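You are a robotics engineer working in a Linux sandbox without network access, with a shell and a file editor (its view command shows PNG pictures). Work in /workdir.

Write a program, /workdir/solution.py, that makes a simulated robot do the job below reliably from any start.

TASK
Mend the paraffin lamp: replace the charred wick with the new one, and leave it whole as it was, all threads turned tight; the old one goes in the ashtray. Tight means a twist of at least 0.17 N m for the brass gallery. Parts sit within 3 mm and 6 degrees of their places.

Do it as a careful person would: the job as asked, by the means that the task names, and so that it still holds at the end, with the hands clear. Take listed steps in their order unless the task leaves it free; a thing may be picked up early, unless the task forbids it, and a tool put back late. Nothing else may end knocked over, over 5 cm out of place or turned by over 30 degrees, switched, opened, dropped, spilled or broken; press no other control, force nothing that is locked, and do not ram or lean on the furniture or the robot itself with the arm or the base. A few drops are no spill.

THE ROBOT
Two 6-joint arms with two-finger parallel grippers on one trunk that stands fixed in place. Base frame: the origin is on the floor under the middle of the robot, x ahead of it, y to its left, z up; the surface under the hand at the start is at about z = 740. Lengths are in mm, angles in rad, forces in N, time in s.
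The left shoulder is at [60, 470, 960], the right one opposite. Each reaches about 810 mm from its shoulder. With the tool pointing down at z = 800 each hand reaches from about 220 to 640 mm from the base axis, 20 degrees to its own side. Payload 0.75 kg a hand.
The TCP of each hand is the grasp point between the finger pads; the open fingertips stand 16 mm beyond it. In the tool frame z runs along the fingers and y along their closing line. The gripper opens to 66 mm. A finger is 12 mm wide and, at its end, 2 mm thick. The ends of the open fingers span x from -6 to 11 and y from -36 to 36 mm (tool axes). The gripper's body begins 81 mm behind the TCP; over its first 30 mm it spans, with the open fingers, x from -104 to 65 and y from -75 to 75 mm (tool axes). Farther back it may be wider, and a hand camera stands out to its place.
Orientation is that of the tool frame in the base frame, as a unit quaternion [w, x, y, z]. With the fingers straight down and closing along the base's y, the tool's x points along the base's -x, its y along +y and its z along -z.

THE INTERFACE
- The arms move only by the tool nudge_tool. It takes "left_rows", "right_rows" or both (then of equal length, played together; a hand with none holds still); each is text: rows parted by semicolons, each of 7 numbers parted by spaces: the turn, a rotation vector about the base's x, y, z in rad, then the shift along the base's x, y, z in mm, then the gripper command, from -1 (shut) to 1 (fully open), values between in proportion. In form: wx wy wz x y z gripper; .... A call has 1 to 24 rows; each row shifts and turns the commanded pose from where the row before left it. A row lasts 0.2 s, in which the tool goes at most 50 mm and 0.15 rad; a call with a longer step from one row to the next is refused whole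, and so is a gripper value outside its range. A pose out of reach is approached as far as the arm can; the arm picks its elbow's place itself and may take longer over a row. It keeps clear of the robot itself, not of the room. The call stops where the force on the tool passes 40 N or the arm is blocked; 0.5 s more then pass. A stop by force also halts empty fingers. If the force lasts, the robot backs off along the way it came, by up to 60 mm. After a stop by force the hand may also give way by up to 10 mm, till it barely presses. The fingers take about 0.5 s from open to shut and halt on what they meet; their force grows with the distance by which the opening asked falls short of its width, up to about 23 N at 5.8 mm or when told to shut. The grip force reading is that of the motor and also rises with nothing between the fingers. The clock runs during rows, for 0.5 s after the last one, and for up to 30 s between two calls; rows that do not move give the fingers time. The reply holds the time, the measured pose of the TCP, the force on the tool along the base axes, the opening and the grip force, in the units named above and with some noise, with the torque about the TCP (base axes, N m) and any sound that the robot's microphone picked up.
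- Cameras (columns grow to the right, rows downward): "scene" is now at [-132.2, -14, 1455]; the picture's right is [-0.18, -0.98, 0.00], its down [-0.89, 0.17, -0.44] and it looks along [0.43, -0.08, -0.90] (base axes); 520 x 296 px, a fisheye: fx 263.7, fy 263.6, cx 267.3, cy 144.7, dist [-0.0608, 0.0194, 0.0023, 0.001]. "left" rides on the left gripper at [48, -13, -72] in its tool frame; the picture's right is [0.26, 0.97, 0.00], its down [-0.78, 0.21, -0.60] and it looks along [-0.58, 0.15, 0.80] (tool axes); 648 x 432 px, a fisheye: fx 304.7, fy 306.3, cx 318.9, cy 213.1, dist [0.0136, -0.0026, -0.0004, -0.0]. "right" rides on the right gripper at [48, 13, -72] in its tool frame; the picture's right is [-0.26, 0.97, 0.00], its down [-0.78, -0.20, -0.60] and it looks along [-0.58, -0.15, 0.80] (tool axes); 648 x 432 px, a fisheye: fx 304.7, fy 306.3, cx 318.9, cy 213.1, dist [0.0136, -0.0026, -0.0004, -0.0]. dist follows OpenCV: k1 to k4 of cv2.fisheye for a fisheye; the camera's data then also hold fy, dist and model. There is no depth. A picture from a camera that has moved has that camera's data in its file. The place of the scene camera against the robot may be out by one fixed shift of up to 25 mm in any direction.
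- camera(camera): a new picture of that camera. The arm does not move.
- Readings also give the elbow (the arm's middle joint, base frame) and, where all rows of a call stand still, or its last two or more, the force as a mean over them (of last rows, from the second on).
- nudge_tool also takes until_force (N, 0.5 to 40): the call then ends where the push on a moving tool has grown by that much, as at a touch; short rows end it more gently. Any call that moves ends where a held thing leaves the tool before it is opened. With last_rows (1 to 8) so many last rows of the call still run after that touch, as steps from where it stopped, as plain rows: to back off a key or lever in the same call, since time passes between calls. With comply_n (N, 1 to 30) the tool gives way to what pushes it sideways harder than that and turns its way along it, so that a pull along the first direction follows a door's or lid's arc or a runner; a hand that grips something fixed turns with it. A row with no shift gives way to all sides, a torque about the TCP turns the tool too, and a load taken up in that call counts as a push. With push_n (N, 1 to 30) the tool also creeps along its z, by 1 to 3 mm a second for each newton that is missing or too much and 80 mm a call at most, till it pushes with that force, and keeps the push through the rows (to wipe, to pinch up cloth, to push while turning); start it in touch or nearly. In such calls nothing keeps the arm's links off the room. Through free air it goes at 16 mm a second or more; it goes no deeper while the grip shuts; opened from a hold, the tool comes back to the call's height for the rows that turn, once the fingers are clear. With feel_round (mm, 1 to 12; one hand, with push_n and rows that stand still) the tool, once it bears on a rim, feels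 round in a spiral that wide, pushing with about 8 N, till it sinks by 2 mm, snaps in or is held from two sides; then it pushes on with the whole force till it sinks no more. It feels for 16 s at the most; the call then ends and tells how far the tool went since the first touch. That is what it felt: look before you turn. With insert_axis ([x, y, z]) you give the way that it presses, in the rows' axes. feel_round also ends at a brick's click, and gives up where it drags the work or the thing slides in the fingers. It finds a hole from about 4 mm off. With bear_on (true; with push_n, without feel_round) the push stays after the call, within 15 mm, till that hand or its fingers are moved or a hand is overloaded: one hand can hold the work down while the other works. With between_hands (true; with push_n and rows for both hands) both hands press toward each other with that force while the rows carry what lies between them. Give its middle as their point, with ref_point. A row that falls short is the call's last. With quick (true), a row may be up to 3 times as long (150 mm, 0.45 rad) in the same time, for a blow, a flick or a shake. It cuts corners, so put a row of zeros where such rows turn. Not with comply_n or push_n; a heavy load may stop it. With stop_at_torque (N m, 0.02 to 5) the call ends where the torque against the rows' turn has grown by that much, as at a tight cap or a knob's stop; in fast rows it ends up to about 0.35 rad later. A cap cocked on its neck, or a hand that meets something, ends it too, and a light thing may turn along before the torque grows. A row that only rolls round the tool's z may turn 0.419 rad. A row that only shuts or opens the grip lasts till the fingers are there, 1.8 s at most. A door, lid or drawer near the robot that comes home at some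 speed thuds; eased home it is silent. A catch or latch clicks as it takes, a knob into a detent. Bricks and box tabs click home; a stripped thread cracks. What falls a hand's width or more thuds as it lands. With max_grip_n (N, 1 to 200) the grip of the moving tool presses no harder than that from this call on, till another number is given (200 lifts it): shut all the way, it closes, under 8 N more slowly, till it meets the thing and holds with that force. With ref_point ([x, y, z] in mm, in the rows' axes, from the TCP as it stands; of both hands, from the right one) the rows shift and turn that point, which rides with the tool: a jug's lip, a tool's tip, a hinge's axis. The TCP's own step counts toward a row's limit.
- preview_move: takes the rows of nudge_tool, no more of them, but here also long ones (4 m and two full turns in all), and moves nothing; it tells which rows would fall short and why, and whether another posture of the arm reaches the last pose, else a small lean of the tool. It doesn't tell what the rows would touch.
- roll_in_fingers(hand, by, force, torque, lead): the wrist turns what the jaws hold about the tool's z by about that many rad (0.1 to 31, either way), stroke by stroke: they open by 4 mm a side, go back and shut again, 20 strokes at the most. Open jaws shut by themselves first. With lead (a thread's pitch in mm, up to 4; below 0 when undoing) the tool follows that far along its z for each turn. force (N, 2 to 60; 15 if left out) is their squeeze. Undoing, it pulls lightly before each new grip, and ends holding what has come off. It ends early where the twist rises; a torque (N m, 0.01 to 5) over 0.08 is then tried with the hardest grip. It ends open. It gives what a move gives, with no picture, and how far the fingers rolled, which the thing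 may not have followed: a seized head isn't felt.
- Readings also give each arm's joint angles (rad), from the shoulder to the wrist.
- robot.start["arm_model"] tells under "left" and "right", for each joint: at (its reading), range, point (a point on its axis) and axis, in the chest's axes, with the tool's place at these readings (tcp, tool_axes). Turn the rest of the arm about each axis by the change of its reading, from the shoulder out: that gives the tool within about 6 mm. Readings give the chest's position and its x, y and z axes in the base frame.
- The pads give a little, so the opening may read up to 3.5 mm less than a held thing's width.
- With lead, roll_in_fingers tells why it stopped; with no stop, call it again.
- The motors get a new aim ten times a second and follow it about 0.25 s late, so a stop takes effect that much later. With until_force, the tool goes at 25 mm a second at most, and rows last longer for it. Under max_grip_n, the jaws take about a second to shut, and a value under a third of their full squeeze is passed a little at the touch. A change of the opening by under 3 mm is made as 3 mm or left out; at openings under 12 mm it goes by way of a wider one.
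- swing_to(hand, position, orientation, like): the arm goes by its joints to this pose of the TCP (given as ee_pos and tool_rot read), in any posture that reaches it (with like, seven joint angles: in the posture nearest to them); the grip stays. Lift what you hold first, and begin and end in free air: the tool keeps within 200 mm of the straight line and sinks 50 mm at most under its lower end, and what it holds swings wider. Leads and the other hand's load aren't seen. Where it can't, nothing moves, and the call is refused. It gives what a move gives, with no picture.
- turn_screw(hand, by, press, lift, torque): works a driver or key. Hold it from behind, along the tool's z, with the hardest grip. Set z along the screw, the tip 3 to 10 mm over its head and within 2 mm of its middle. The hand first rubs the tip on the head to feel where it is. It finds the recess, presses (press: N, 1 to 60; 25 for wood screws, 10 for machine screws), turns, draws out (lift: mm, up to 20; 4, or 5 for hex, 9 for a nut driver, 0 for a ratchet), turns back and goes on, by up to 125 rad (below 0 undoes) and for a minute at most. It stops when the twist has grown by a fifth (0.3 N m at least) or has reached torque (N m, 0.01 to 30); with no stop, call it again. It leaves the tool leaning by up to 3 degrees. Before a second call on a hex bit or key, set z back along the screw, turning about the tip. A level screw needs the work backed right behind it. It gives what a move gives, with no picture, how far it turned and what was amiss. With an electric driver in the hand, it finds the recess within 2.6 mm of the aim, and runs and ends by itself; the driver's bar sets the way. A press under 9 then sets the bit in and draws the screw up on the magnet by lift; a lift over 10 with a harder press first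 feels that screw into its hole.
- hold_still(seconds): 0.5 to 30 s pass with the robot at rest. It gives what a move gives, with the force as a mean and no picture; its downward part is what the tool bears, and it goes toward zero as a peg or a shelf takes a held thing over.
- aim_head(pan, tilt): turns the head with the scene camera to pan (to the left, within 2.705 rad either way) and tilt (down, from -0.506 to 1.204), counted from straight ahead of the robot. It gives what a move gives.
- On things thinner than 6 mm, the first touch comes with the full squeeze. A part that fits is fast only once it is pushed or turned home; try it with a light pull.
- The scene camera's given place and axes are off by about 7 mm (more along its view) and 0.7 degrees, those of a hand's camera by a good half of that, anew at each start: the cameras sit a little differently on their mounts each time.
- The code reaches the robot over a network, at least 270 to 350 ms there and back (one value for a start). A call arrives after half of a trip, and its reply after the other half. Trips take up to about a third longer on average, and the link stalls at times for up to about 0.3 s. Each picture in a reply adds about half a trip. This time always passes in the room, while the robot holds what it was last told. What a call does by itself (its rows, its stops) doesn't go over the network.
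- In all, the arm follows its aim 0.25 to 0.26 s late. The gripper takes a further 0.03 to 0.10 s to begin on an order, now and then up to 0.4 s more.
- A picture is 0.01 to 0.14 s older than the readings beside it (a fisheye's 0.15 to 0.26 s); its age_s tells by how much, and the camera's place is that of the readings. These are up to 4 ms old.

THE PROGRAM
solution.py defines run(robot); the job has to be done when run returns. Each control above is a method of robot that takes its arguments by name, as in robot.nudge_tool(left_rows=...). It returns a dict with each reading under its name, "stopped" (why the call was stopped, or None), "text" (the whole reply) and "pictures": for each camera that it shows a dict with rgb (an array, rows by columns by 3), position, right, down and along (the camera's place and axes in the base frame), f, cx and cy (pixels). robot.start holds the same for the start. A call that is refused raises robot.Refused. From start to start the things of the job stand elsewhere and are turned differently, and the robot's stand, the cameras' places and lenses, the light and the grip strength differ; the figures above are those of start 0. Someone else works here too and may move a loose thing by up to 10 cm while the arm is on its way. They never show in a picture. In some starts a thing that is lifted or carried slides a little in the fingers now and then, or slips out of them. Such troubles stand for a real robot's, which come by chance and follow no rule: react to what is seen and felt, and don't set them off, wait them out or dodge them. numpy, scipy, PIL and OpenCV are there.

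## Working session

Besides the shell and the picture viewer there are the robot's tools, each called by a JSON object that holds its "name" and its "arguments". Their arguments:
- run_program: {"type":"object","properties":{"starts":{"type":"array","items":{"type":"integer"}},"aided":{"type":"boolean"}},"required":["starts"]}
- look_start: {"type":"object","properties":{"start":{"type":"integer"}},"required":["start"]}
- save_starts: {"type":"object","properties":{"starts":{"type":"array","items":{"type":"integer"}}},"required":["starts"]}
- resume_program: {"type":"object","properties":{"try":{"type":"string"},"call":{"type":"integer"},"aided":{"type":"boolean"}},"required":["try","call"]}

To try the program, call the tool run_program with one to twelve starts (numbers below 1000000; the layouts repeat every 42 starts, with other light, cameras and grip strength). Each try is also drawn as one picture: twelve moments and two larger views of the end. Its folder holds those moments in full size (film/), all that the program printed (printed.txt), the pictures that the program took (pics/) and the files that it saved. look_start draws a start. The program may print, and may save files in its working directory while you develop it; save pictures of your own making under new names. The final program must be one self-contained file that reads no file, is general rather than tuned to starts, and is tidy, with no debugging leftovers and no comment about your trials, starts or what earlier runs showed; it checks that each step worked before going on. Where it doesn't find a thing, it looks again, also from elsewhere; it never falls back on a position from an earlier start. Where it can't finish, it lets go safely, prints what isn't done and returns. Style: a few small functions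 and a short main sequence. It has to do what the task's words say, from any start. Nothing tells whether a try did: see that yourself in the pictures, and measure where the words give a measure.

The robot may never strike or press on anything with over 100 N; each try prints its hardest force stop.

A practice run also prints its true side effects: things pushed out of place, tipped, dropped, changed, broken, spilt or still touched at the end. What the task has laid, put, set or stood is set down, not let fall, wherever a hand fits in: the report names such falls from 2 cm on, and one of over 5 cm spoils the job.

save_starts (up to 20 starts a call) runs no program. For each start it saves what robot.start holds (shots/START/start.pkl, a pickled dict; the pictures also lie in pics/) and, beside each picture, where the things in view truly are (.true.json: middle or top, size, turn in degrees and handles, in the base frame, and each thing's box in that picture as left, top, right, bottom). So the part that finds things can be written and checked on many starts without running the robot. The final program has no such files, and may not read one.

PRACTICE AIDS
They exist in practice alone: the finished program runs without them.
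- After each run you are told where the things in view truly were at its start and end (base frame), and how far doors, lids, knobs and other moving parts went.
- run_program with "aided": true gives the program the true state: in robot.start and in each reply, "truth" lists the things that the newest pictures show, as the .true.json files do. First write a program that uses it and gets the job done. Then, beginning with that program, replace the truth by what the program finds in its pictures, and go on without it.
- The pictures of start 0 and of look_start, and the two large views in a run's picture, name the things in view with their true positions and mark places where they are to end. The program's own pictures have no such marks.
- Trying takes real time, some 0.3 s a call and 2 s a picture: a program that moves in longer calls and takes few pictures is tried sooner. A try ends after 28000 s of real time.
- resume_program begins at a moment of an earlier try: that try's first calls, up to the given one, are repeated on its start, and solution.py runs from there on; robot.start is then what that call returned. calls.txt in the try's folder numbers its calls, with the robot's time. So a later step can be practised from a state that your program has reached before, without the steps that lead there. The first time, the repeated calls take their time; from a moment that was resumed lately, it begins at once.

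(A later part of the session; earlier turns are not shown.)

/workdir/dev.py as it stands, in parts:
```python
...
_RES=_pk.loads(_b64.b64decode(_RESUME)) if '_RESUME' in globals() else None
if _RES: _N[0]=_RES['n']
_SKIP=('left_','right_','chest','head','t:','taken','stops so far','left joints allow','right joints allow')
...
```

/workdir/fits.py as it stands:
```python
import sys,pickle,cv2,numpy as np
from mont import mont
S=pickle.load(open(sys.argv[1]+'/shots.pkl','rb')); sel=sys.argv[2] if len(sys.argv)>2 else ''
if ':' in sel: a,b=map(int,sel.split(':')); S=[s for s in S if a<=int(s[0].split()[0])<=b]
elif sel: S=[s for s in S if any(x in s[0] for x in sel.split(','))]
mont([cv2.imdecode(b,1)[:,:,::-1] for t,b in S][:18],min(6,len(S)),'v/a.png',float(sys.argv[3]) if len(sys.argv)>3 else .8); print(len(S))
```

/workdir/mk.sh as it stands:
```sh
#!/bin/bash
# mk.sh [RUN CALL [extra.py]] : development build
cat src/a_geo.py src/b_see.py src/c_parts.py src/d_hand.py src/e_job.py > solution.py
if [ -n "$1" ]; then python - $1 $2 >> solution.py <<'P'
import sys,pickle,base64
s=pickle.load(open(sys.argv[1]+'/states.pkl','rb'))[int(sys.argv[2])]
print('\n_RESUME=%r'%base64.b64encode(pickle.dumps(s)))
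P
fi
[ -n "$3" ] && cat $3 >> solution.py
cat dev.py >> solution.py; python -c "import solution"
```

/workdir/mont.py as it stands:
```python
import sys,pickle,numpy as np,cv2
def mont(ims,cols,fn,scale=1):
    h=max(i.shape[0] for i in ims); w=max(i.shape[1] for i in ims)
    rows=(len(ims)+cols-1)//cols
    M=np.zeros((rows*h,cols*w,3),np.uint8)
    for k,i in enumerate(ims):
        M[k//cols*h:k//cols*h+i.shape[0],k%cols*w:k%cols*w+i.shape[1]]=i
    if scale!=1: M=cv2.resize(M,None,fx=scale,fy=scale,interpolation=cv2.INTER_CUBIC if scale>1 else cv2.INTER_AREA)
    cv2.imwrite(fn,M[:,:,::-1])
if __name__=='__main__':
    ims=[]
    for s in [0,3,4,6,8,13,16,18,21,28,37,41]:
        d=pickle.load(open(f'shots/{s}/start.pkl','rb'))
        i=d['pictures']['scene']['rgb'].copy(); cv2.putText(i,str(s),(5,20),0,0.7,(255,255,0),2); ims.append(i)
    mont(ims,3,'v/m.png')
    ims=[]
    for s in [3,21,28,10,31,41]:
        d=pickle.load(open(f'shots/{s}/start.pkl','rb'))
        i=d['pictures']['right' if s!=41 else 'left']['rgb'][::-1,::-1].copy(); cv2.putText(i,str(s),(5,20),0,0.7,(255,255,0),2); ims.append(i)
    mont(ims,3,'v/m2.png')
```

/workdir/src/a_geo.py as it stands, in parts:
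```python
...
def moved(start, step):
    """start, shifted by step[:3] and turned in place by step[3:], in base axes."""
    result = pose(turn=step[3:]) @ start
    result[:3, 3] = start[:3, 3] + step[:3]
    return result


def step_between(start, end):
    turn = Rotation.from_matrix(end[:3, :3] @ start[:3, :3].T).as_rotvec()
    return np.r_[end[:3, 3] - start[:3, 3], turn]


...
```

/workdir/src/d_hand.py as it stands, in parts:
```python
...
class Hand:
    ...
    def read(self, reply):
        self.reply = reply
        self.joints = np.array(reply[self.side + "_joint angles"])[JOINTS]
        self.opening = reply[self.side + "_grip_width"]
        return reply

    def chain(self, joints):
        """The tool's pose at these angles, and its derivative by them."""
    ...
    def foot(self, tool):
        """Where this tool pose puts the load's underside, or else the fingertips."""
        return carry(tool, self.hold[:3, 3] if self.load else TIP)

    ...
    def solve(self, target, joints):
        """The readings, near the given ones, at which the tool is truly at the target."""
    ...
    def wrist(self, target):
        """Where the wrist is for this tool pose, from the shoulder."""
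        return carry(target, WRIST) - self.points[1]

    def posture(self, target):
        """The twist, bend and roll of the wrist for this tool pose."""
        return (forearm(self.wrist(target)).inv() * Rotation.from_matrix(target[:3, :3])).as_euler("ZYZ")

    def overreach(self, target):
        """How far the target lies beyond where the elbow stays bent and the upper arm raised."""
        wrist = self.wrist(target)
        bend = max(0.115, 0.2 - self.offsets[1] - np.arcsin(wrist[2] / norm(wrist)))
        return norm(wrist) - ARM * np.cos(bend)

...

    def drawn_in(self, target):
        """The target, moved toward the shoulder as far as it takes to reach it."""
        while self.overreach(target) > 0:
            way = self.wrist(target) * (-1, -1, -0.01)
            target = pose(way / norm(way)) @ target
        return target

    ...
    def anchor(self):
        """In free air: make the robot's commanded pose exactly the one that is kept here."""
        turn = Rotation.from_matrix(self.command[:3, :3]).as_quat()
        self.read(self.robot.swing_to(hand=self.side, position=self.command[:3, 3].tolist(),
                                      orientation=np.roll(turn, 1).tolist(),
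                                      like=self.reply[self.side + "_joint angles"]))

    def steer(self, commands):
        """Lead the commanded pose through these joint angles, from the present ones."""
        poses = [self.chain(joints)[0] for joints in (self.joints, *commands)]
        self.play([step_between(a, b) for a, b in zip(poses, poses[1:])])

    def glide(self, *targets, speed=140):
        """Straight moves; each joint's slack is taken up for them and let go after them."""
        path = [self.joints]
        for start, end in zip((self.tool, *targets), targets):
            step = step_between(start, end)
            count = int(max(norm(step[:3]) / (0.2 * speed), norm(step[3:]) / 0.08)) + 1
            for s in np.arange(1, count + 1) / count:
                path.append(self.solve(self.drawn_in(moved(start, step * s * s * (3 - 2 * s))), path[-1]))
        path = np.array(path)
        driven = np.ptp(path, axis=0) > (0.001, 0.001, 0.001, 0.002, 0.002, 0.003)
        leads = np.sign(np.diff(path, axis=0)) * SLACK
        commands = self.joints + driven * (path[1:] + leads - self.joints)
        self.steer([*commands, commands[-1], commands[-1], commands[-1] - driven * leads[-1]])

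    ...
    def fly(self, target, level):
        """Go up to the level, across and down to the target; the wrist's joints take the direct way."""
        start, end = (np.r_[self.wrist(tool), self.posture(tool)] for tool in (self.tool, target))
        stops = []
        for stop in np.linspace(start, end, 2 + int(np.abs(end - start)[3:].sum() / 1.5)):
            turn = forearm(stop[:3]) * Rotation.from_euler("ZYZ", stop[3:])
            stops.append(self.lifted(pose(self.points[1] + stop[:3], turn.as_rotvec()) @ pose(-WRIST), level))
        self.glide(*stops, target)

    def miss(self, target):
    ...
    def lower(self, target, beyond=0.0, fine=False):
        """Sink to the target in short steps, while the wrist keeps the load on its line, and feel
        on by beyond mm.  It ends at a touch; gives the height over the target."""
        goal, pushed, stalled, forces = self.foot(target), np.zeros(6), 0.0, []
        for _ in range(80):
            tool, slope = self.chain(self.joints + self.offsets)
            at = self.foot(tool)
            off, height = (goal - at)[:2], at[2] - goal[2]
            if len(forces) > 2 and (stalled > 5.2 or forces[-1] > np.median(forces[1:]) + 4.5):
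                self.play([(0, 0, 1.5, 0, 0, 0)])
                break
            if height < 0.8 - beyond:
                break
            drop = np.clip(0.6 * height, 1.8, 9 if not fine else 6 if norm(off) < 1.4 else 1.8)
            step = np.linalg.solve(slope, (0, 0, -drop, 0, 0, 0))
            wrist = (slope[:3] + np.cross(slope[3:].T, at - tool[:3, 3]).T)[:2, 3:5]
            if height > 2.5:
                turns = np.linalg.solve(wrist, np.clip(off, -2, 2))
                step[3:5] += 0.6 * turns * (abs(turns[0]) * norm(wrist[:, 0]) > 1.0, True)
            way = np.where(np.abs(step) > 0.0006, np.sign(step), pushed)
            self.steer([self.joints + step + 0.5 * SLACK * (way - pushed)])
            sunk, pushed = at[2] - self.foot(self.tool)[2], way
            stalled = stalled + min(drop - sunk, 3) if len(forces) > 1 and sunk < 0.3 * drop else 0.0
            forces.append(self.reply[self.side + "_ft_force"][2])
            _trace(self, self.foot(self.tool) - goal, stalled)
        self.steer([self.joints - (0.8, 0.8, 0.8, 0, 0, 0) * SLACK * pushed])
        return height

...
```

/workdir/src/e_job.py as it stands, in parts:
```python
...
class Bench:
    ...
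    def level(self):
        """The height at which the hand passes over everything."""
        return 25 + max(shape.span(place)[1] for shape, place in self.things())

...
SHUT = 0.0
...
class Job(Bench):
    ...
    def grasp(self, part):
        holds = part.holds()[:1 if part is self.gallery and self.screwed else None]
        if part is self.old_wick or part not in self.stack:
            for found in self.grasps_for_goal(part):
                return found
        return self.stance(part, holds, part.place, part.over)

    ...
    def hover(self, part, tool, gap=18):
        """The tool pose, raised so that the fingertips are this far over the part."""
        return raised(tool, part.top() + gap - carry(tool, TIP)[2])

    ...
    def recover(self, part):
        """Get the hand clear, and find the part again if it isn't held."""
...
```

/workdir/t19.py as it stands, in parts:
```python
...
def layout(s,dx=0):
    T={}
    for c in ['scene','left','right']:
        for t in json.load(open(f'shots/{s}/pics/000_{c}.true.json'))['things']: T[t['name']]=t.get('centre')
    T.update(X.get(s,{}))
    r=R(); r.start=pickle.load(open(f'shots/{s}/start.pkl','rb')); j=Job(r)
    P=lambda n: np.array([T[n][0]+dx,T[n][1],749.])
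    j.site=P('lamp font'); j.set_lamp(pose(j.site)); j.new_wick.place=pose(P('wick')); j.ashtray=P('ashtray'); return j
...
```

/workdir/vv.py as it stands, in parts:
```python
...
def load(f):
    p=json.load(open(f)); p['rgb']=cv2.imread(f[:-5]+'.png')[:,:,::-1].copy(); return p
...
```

```bash
cd /workdir && python - <<'P'
def sub(path, old, new, count=1):
    s=open(path).read()
    assert s.count(old)==count, (path, old, s.count(old))
    open(path,'w').write(s.replace(old,new))
p='src/d_hand.py'
sub(p,"goal, pushed, stalled, forces = self.foot(target), np.zeros(6), 0.0, []","goal, pushed, lowest, stalled, forces = self.foot(target), np.zeros(6), np.inf, 0.0, []")
sub(p,"off, height = (goal - at)[:2], at[2] - goal[2]\n","off, height, lowest = (goal - at)[:2], at[2] - goal[2], min(lowest, at[2])\n")
sub(p,"sunk, pushed = at[2] - self.foot(self.tool)[2], way","sunk, pushed = lowest - self.foot(self.tool)[2], way")
sub('dev.py',"if _RES: _N[0]=_RES['n']","if _RES: _RES.update(globals().get('_PATCH',{})); _N[0]=_RES['n']")
P
cat > x4.py <<'P'

_PATCH=dict(n=59)
def _instead(j):
    h=j.hand; p=j.covers[2]; g,hold=j.grasp(p); j.stack.remove(p); p.place=None; h.load,h.hold,h.grip=p,hold,SHUT
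    h.command=h.chain(h.joints)[0]
    j.recover(p)
P
./mk.sh runs/026_start49 45 x4.py; sed -n 55,64p runs/026_start49/calls.txt | cut -c1-120; sed -n 174,186p runs/026_start46/calls.txt | cut -c1-120
```

```text
55 112.8 s nudge_tool
56 113.9 s nudge_tool
57 114.9 s nudge_tool
58 116.5 s nudge_tool
59 119.1 s nudge_tool
60 121.0 s nudge_tool
61 122.6 s nudge_tool
62 122.9 s camera
63 123.4 s camera
64 123.9 s camera
174 307.8 s nudge_tool
175 308.1 s camera
176 312.7 s nudge_tool
177 315.9 s nudge_tool
178 318.0 s nudge_tool
179 320.0 s nudge_tool
180 320.3 s camera
181 326.2 s nudge_tool
182 326.5 s camera
183 330.2 s nudge_tool
184 330.5 s camera
185 333.6 s nudge_tool
186 333.9 s camera
```

{"name": "resume_program", "arguments": {"try": "026_start49", "call": 59, "aided": true}}

```text
start 49: the program ran to its end; ended at 426 s after 169 calls; force stops 0; side effects: none; picture: runs/027_start49/film.png
truly, at the start (base frame, mm): wick middle [497.0, -39.0, 769.0], turned -173.0 degrees; glass chimney middle [470.0, 80.0, 903.0], turned -90.0 degrees; opal shade middle [470.0, 80.0, 915.0], turned -90.0 degrees; brass gallery middle [470.0, 80.0, 843.0], turned -90.0 degrees; dish top [342.0, -134.0, 753.0], turned -11.0 degrees; ashtray middle [342.0, -134.0, 758.0], turned -11.0 degrees; lamp font middle [470.0, 80.0, 795.0], turned -90.0 degrees; lamp board middle [450.0, 80.0, 756.0], turned -90.0 degrees
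truly, at the end (base frame, mm): wick middle [497.0, -39.0, 769.0], turned -173.0 degrees; glass chimney middle [540.0, 414.0, 804.0], turned 18.0 degrees; opal shade middle [379.0, 404.0, 779.0], turned -63.0 degrees; brass gallery middle [379.0, 260.0, 767.0], turned -20.0 degrees; charred wick middle [331.0, -115.0, 773.0], turned -69.0 degrees; dish top [342.0, -134.0, 753.0], turned -11.0 degrees; ashtray middle [342.0, -134.0, 758.0], turned -11.0 degrees; lamp font middle [465.0, 75.0, 795.0], turned -50.0 degrees; lamp board middle [450.0, 80.0, 756.0], turned -90.0 degrees
Stopped, as row 13 steps farther than a row can; nothing moved.
real time 370 cpu 56 sim 426
```

```bash
cd /workdir && grep -v 'lower \[' runs/027_start49/trace.txt | cut -c1-190 | head -70; tail -12 runs/027_start49/trace.txt | cut -c1-200; python fits.py runs/027_start49 0:8
```

```text
      [60] truth wick [497.0, -39.0, 769.0] yaw -173.0 tilt 0 foot 749.0
      [60] truth glass chimney [482.0, 92.0, 906.0] yaw -89.0 tilt 20 foot 841.0
      [60] truth opal shade [379.0, 404.0, 779.0] yaw -63.0 tilt 0 foot 749.0
      [60] truth brass gallery [470.0, 80.0, 843.0] yaw -90.0 tilt 0 foot 825.0
      [60] truth lamp font [470.0, 80.0, 795.0] yaw -90.0 tilt 0 foot 749.0
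      [60] truth ashtray [342.0, -134.0, 758.0] yaw -11.0 tilt 0 foot 749.0
   [62] MISHAP t=125
      [64] truth burner cone [470.0, 79.0, 854.0] yaw -90.0 tilt 0 foot 841.0
      [64] truth charred wick [470.0, 80.0, 840.0] yaw -90.0 tilt 0 foot 820.0
   [65] travel foot [ 416.6  124.7 1003.3] z [ -0.    0.1 -57.3] j6 -0.040 w 65.9 F [6.9, -6.7, 2.2] T [0.05, 0.11, 0.02]
   [66] fit CHIMNEY at [457.2  86.8 868.3] d=[-5.2  6.7 20.5] tilt 0.1 sup 0.14/0.14 n 363 (1.3s)
   [66] fit CHIMNEY at [459.1  78.4 855.3] d=[-3.3 -1.7  7.6] tilt 20.2 sup 0.55/0.47 n 332 (33.9s)
   [66] recover foot [ 416.6  124.7 1003.3] z [ -0.    0.1 -57.3] j6 -0.040 w 65.9 F [6.9, -6.7, 2.2] T [0.05, 0.11, 0.02]
== [66] t=128 step 3 attempt chimney
   [67] travel foot [480.6 100.2 983.4] z [-21.8 -26.5 -45.9] j6 -1.407 w 65.9 F [-10.8, 5.2, -3.2] T [0.04, -0.16, 0.04]
   [68] fit CHIMNEY at [463.4  76.3 856.9] d=[ 4.3 -2.1  1.5] tilt 20.5 sup 0.52/0.00 n 361 (0.4s)
   [68] fit CHIMNEY at [463.4  76.2 856.9] d=[ 4.3 -2.1  1.5] tilt 20.5 sup 0.52/0.31 n 361 (2.0s)
   [69] travel foot [486.3  97.6 983.6] z [-23.1 -33.1 -40.6] j6 -1.501 w 65.9 F [7.7, -3.8, 1.8] T [0.06, -0.04, -0.04]
   [77] lower -> -1.1 foot [484.4  96.8 939.8] z [-23.5 -33.4 -40.2] j6 -1.616 w 65.9 F [5.4, -3.1, -0.4] T [-0.03, 0.13, 0.02]
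   [77] straddle foot [484.4  96.8 939.8] z [-23.5 -33.4 -40.2] j6 -1.616 w 65.9 F [5.4, -3.1, -0.4] T [-0.03, 0.13, 0.02]
      [78] truth burner cone [469.0, 79.0, 854.0] yaw -89.0 tilt 0 foot 841.0
      [78] truth glass chimney [483.0, 90.0, 906.0] yaw -89.0 tilt 21 foot 841.0
   [78] shut_on foot [485.4  97.4 938.8] z [-23.3 -33.5 -40.2] j6 -1.618 w 33.3 F [17.8, -8.2, 2.6] T [0.2, 0.09, -0.05]
      [79] truth glass chimney [484.0, 91.0, 938.0] yaw -89.0 tilt 20 foot 873.0
      [80] truth glass chimney [518.0, 339.0, 956.0] yaw -3.0 tilt 10 foot 896.0
      [81] truth glass chimney [530.0, 414.0, 836.0] yaw 18.0 tilt 3 foot 779.0
      [82] truth glass chimney [539.0, 415.0, 829.0] yaw 19.0 tilt 1 foot 774.0
   [82] travel foot [533.  415.1 773.4] z [ 24.2  -2.8 -51.9] j6 -0.038 w 32.9 F [-2.4, 0.3, 0.6] T [-0.02, 0.13, -0.04]
      [83] truth glass chimney [540.0, 414.0, 830.0] yaw 19.0 tilt 1 foot 774.0
   [83] fit CHIMNEY at [531.1 414.1 774.3] d=[-1.9 -1.   0.9] tilt 1.4 sup 0.50/0.00 n 535 (0.5s)
   [83] sight_load foot [531.1 414.1 774.3] z [ 24.2  -2.8 -51.9] j6 -0.038 w 32.9 F [-2.4, 0.3, 0.6] T [-0.02, 0.13, -0.04]
      hold [44.3 -1.2 94.7] [-25.4   0.7 -51.3] change [-1.8 -1.2  0.9] 1.5
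   [83] travel foot [531.1 414.1 774.3] z [ 24.2  -2.8 -51.9] j6 -0.038 w 32.9 F [-2.4, 0.3, 0.6] T [-0.02, 0.13, -0.04]
      [84] truth glass chimney [541.0, 415.0, 824.0] yaw 18.0 tilt 1 foot 768.0
      [85] truth glass chimney [540.0, 415.0, 815.0] yaw 18.0 tilt 1 foot 759.0
      [86] truth glass chimney [540.0, 415.0, 807.0] yaw 18.0 tilt 1 foot 752.0
      [87] truth glass chimney [540.0, 415.0, 805.0] yaw 18.0 tilt 1 foot 749.0
      [88] truth glass chimney [540.0, 415.0, 804.0] yaw 18.0 tilt 1 foot 749.0
      [89] truth glass chimney [540.0, 414.0, 804.0] yaw 18.0 tilt 1 foot 749.0
      [90] truth glass chimney [541.0, 414.0, 805.0] yaw 18.0 tilt 2 foot 749.0
      [91] truth glass chimney [542.0, 414.0, 805.0] yaw 18.0 tilt 2 foot 748.0
   [93] lower -> 1.3 foot [536.  413.4 749.1] z [ 25.3  -3.  -51.3] j6 -0.042 w 32.6 F [-5.0, 0.8, 2.0] T [-0.1, -0.22, 0.02]
      [94] truth glass chimney [540.0, 414.0, 804.0] yaw 18.0 tilt 0 foot 749.0
   [96] fit CHIMNEY at [533.  415.  749.6] d=[-3.   1.5  0.5] tilt 0.2 sup 0.67/0.00 n 359 (0.4s)
   [96] fit CHIMNEY at [533.1 414.9 749.6] d=[-2.9  1.5  0.5] tilt 0.2 sup 0.67/0.47 n 359 (2.2s)
   [96] park foot [537.6 415.  880.2] z [ 24.7  -2.8 -51.6] j6 -0.037 w 65.9 F [5.5, -1.2, 0.3] T [0.05, 0.07, 0.04]
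== [96] t=208 step 4 attempt gallery
   [97] travel foot [461.5  83.4 875.3] z [ -0.1   0.  -57.3] j6 -0.038 w 65.9 F [7.7, -6.8, 1.2] T [-0.02, 0.11, -0.01]
   [98] fit WITH_GALLERY at [461.5  80.5 749.3] d=[-0.8  0.4  0.5] tilt 0.3 sup 0.57/0.44 n 524 (0.5s)
   [100] travel foot [460.4  81.3 880.2] z [  0.1  -0.2 -57.3] j6 -0.038 w 65.9 F [-5.5, 4.5, -3.9] T [0.05, -0.09, 0.03]
   [111] lower -> 0.6 foot [459.6  82.1 846. ] z [  0.4  -0.5 -57.3] j6 -0.038 w 65.9 F [-3.0, 4.2, -0.6] T [-0.1, -0.05, -0.01]
   [111] straddle foot [459.6  82.1 846. ] z [  0.4  -0.5 -57.3] j6 -0.038 w 65.9 F [-3.0, 4.2, -0.6] T [-0.1, -0.05, -0.01]
   [112] shut_on foot [459.9  82.4 846. ] z [  0.5  -0.4 -57.3] j6 -0.040 w 51.1 F [-1.7, 1.0, 0.0] T [0.09, -0.09, 0.04]
      [113] truth brass gallery [470.0, 80.0, 843.0] yaw -70.0 tilt 0 foot 825.0
      [114] truth burner cone [469.0, 81.0, 854.0] yaw -87.0 tilt 0 foot 841.0
      [114] truth brass gallery [470.0, 82.0, 844.0] yaw 55.0 tilt 0 foot 826.0
      [114] truth charred wick [470.0, 82.0, 840.0] yaw -88.0 tilt 0 foot 820.0
      [114] truth lamp font [470.0, 82.0, 795.0] yaw -88.0 tilt 0 foot 749.0
      [115] truth brass gallery [470.0, 82.0, 844.0] yaw 56.0 tilt 0 foot 826.0
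      [117] truth burner cone [470.0, 81.0, 855.0] yaw -87.0 tilt 0 foot 841.0
      [117] truth brass gallery [470.0, 82.0, 844.0] yaw 55.0 tilt 0 foot 826.0
      [117] truth charred wick [470.0, 82.0, 841.0] yaw -89.0 tilt 0 foot 820.0
      [117] truth lamp font [470.0, 82.0, 795.0] yaw -89.0 tilt 0 foot 749.0
   [117] shut_on foot [463.1  82.2 851.2] z [ -3.    0.9 -57.2] j6 -2.513 w 49.6 F [-10.8, 10.4, 1.7] T [-0.31, 0.03, 0.15]
      [118] truth burner cone [470.0, 81.0, 854.0] yaw -87.0 tilt 0 foot 841.0
      [118] truth brass gallery [470.0, 82.0, 846.0] yaw -19.0 tilt 0 foot 827.0
      [118] truth charred wick [470.0, 82.0, 840.0] yaw -88.0 tilt 0 foot 820.0
      [118] truth lamp font [470.0, 82.0, 795.0] yaw -88.0 tilt 0 foot 749.0
      [119] truth brass gallery [470.0, 82.0, 846.0] yaw -18.0 tilt 0 foot 827.0
      [121] truth brass gallery [470.0, 82.0, 846.0] yaw -20.0 tilt 0 foot 827.0
   [224] fit WICK at [ 324.4 -114.6  748.8] d=[-0.1 -0.1 -1.9] tilt 0.7 sup 0.68/0.00 n 171 (0.2s)
   [224] fit WICK at [ 324.4 -114.5  749.2] d=[-0.2  0.  -1.5] tilt 0.8 sup 0.69/0.45 n 174 (0.9s)
   [224] throw_away foot [ 322.5 -113.2  807.3] z [  6.  -13.8 -55.3] j6 -0.042 w 42.5 F [3.0, -7.8, -2.0] T [-0.06, -0.04, 0.04]
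== [224] t=419 step 7 attempt new wick
Stopped, as row 13 steps farther than a row can; nothing moved.
Not done: put on the new wick
Not done: put on the cone
Not done: put on the gallery
Not done: put on the chimney
Not done: put on the shade
   [226] !! nudge_tool stopped=None ['left hand out of reach, approached as far as the arm can: row 4 (row 4: the arm is stretched; short by 11.0 mm and 0.0 rad)']
real time 370 cpu 56 sim 426Traceback (most recent call last):
  File "/workdir/fits.py", line 6, in <module>
    mont([cv2.imdecode(b,1)[:,:,::-1] for t,b in S][:18],min(6,len(S)),'v/a.png',float(sys.argv[3]) if len(sys.argv)>3 else .8); print(len(S))
    ~~~~^^^^^^^^^^^^^^^^^^^^^^^^^^^^^^^^^^^^^^^^^^^^^^^^^^^^^^^^^^^^^^^^^^^^^^^^^^^^^^^^^^^^^^^^^^^^^^^^^^^^^^^^^^^^^^^^^^^^^^^
  File "/workdir/mont.py", line 3, in mont
    h=max(i.shape[0] for i in ims); w=max(i.shape[1] for i in ims)
ValueError: max() iterable argument is empty
```

View /workdir/v/a.png

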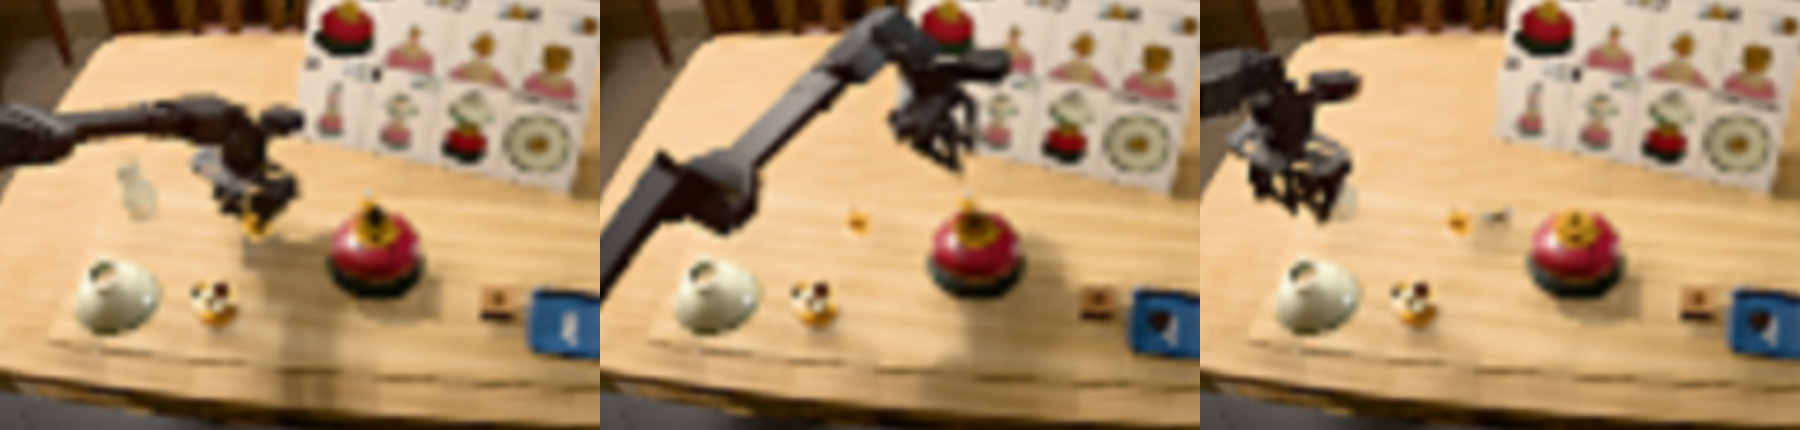

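```bash
cd /workdir && cat > t30.py <<'P'
from t19 import *
np.set_printoptions(precision=2,linewidth=200)
run='runs/027_start49'
S=pickle.load(open(run+'/states.pkl','rb')); L=pickle.load(open(run+'/log.pkl','rb'))
def job(run,n):
    S=pickle.load(open(run+'/states.pkl','rb')); L=pickle.load(open(run+'/log.pkl','rb')); s=S[n]
    j=layout(0); P=[j.old_wick,j.new_wick,*j.covers]
    r=[r for _,_,r in L[1:] if r['n']<=n and 'left_joint angles' in r][-1]
    for h,d in zip((j.hand,j.other),s['hands']): vars(h).update(d); h.read(r)
    vars(j).update(s['job']); j.stack=[P[i] for i in s['stack']]; j.hand.load=None if s['held'] is None else P[s['held']]
    for p,(a,b) in zip(P,s['parts']): p.place=a
    return j
if __name__=='__main__':
    for n in sorted(S):
        j=job(run,n); h=j.hand; print(n,'cmd-read',step_between(h.chain(h.joints)[0],h.command)*[1,1,1,57,57,57])
    j=job(run,224); h=j.hand
    def play(steps):
        C=h.command
        for s in steps:
            C=moved(C,s); print(s*[1,1,1,57,57,57],'%.1f'%norm(s[:3]),C[:3,3],'%.1f'%norm(h.wrist(C)))
    h.play=play
    T=j.hover(j.new_wick,j.grasp(j.new_wick)[0]); print(T,h.posture(T),h.overreach(T)); h.fly(T,j.level())
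P
python t30.py
```

```text
60 cmd-read [0. 0. 0. 0. 0. 0.]
66 cmd-read [-0.66  0.68  1.85 -0.06 -0.01 -0.01]
68 cmd-read [-1.66 -0.21  1.15  0.56 -2.3   0.03]
79 cmd-read [-3.25 -1.85  6.39  0.26 -2.62 -0.46]
96 cmd-read [ 1.78 -0.3  -1.79 -0.07  0.34 -0.09]
98 cmd-read [ 0.44 -1.49  2.43  0.12  0.21 -0.19]
144 cmd-read [1.82 1.82 0.19 0.08 0.4  0.42]
158 cmd-read [ 1.05 -1.27 -6.28  0.28  0.61  0.01]
164 cmd-read [ 0.49 -1.49  7.37 -0.5  -0.31 -0.19]
174 cmd-read [ 0.41 -0.63  5.64 -0.11 -0.12 -0.11]
189 cmd-read [ 3.11 -2.18  1.37 -0.26 -0.12 -0.21]
196 cmd-read [ 0.   -0.83  0.89  0.03  0.25 -0.11]
224 cmd-read [ 0.54 -4.43 11.93 -0.66 -0.26  0.06]
[[ -0.76   0.54   0.36 488.06]
 [  0.49   0.84  -0.23 -39.42]
 [ -0.42   0.    -0.91 821.89]
 [  0.     0.     0.     1.  ]] [ 0.17  0.98 -0.41] -14.809208718100763
[-1.74 -3.54 29.99 -0.82 -0.41 -0.11] 30.2 [ 326.34 -124.75  867.57] 594.3
[-0.52  0.46 38.43 -0.01  0.   -0.24] 38.4 [ 325.81 -124.3   906.  ] 601.1
[-0.72  1.2   7.77  1.04  0.47 -0.17] 7.9 [ 325.09 -123.09  913.77] 605.6
[12.91  6.83  7.2  -0.68 -0.42  2.06] 16.3 [ 338.   -116.26  920.97] 603.7
[18.85  8.68  0.03 -0.79 -0.63  3.82] 20.8 [ 356.85 -107.59  921.  ] 600.6
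[26.64 12.21  0.06 -1.12 -0.9   5.36] 29.3 [383.49 -95.37 921.05] 597.6
[30.53 13.94  0.08 -1.29 -1.02  6.1 ] 33.6 [414.02 -81.43 921.13] 595.9
[31.62 12.31 -6.77 -1.14 -0.92  6.07] 34.6 [445.64 -69.12 914.36] 597.2
[26.64 12.17  0.02 -1.13 -0.9   5.26] 29.3 [472.28 -56.95 914.37] 599.1
[18.4   9.19 -0.34 -0.62 -0.5   3.73] 20.6 [490.68 -47.76 914.03] 601.2
[ 7.13  3.26 -0.01 -0.3  -0.24  1.4 ] 7.8 [497.81 -44.51 914.03] 602.3
[ -5.88  -3.67 -13.77  -0.34  -0.24  -0.48] 15.4 [491.94 -48.18 900.25] 597.0
[ -1.28   2.   -52.58   0.89   0.73   0.21] 52.6 [490.66 -46.17 847.67] 590.4
[ -0.14   0.38 -21.08   0.     0.     0.09] 21.1 [490.52 -45.8  826.59] 588.0
[0. 0. 0. 0. 0. 0.] 0.0 [490.52 -45.8  826.59] 588.0
[0. 0. 0. 0. 0. 0.] 0.0 [490.52 -45.8  826.59] 588.0
[ 4.23 -0.33  9.62 -0.7  -0.56  0.04] 10.5 [494.75 -46.13 836.21] 588.8
```

```bash
cd /workdir && python - <<'P'
def sub(path, old, new, count=1):
    s=open(path).read()
    assert s.count(old)==count, (path, old, s.count(old))
    open(path,'w').write(s.replace(old,new))
p='src/d_hand.py'
sub(p,'''    def drawn_in(self, target):
        """The target, moved toward the shoulder as far as it takes to reach it."""
        while self.overreach(target) > 0:''','''    def drawn_in(self, target, spare=0):
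        """The target, moved toward the shoulder as far as it takes to reach it with this to spare."""
        while self.overreach(target) > -spare:''')
sub(p,'''        poses = [self.chain(joints)[0] for joints in (self.joints, *commands)]
        self.play([step_between(a, b) for a, b in zip(poses, poses[1:])])
''','''        poses, steps = [self.chain(joints)[0] for joints in (self.joints, *commands)], []
        for step in map(step_between, poses, poses[1:]):
            count = int(max(norm(step[:3]) / 49, norm(step[3:]) / 0.148)) + 1
            steps += [step / count] * count
        self.play(steps)
''')
sub(p,"def glide(self, *targets, speed=140):","def glide(self, *targets, speed=140, spare=0):")
sub(p,"                path.append(self.solve(self.drawn_in(moved(start, step * s * s * (3 - 2 * s))), path[-1]))","""                stop = self.drawn_in(moved(start, step * s * s * (3 - 2 * s)), spare)
                path.append(self.solve(stop, path[-1]))""")
sub(p,"        self.glide(*stops, target)\n","        self.glide(*stops, target, spare=12)\n")
P
cat > x5.py <<'P'

_PATCH=dict(n=180,step=7)
def _instead(j):
    h=j.hand; h.command=h.chain(h.joints)[0]; h.grip=42; h.anchor()
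P
./mk.sh runs/026_start46 175 x5.py; cat fits.py
```

```text
import sys,pickle,cv2,numpy as np
from mont import mont
S=pickle.load(open(sys.argv[1]+'/shots.pkl','rb')); sel=sys.argv[2] if len(sys.argv)>2 else ''
if ':' in sel: a,b=map(int,sel.split(':')); S=[s for s in S if a<=int(s[0].split()[0])<=b]
elif sel: S=[s for s in S if any(x in s[0] for x in sel.split(','))]
mont([cv2.imdecode(b,1)[:,:,::-1] for t,b in S][:18],min(6,len(S)),'v/a.png',float(sys.argv[3]) if len(sys.argv)>3 else .8); print(len(S))
```

{"name": "resume_program", "arguments": {"try": "026_start46", "call": 180, "aided": true}}

```text
start 46: the program ran to its end; ended at 1059 s after 392 calls; force stops 0; side effects: none; picture: runs/028_start46/film.png
truly, at the start (base frame, mm): glass chimney middle [470.0, 80.0, 903.0], turned -90.0 degrees; opal shade middle [470.0, 80.0, 915.0], turned -90.0 degrees; brass gallery middle [470.0, 80.0, 843.0], turned -90.0 degrees; dish top [386.0, -157.0, 753.0], turned -5.0 degrees; lamp font middle [470.0, 80.0, 795.0], turned -90.0 degrees; ashtray middle [386.0, -157.0, 758.0], turned -5.0 degrees; lamp board middle [450.0, 80.0, 756.0], turned -90.0 degrees
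truly, at the end (base frame, mm): burner cone middle [470.0, 79.0, 854.0], turned -91.0 degrees; glass chimney middle [470.0, 78.0, 903.0], turned -90.0 degrees; opal shade middle [469.0, 77.0, 915.0], turned -90.0 degrees; brass gallery middle [470.0, 79.0, 843.0], turned 49.0 degrees; charred wick middle [381.0, -143.0, 773.0], turned -109.0 degrees; dish top [386.0, -158.0, 753.0], turned -5.0 degrees; ashtray middle [386.0, -158.0, 758.0], turned -5.0 degrees
the new wick isn't to be found
the new wick isn't to be found
the new wick isn't to be found
the new wick isn't to be found
the left hand can't get at [465.  83. 853.]
real time 935 cpu 162 sim 1059
```

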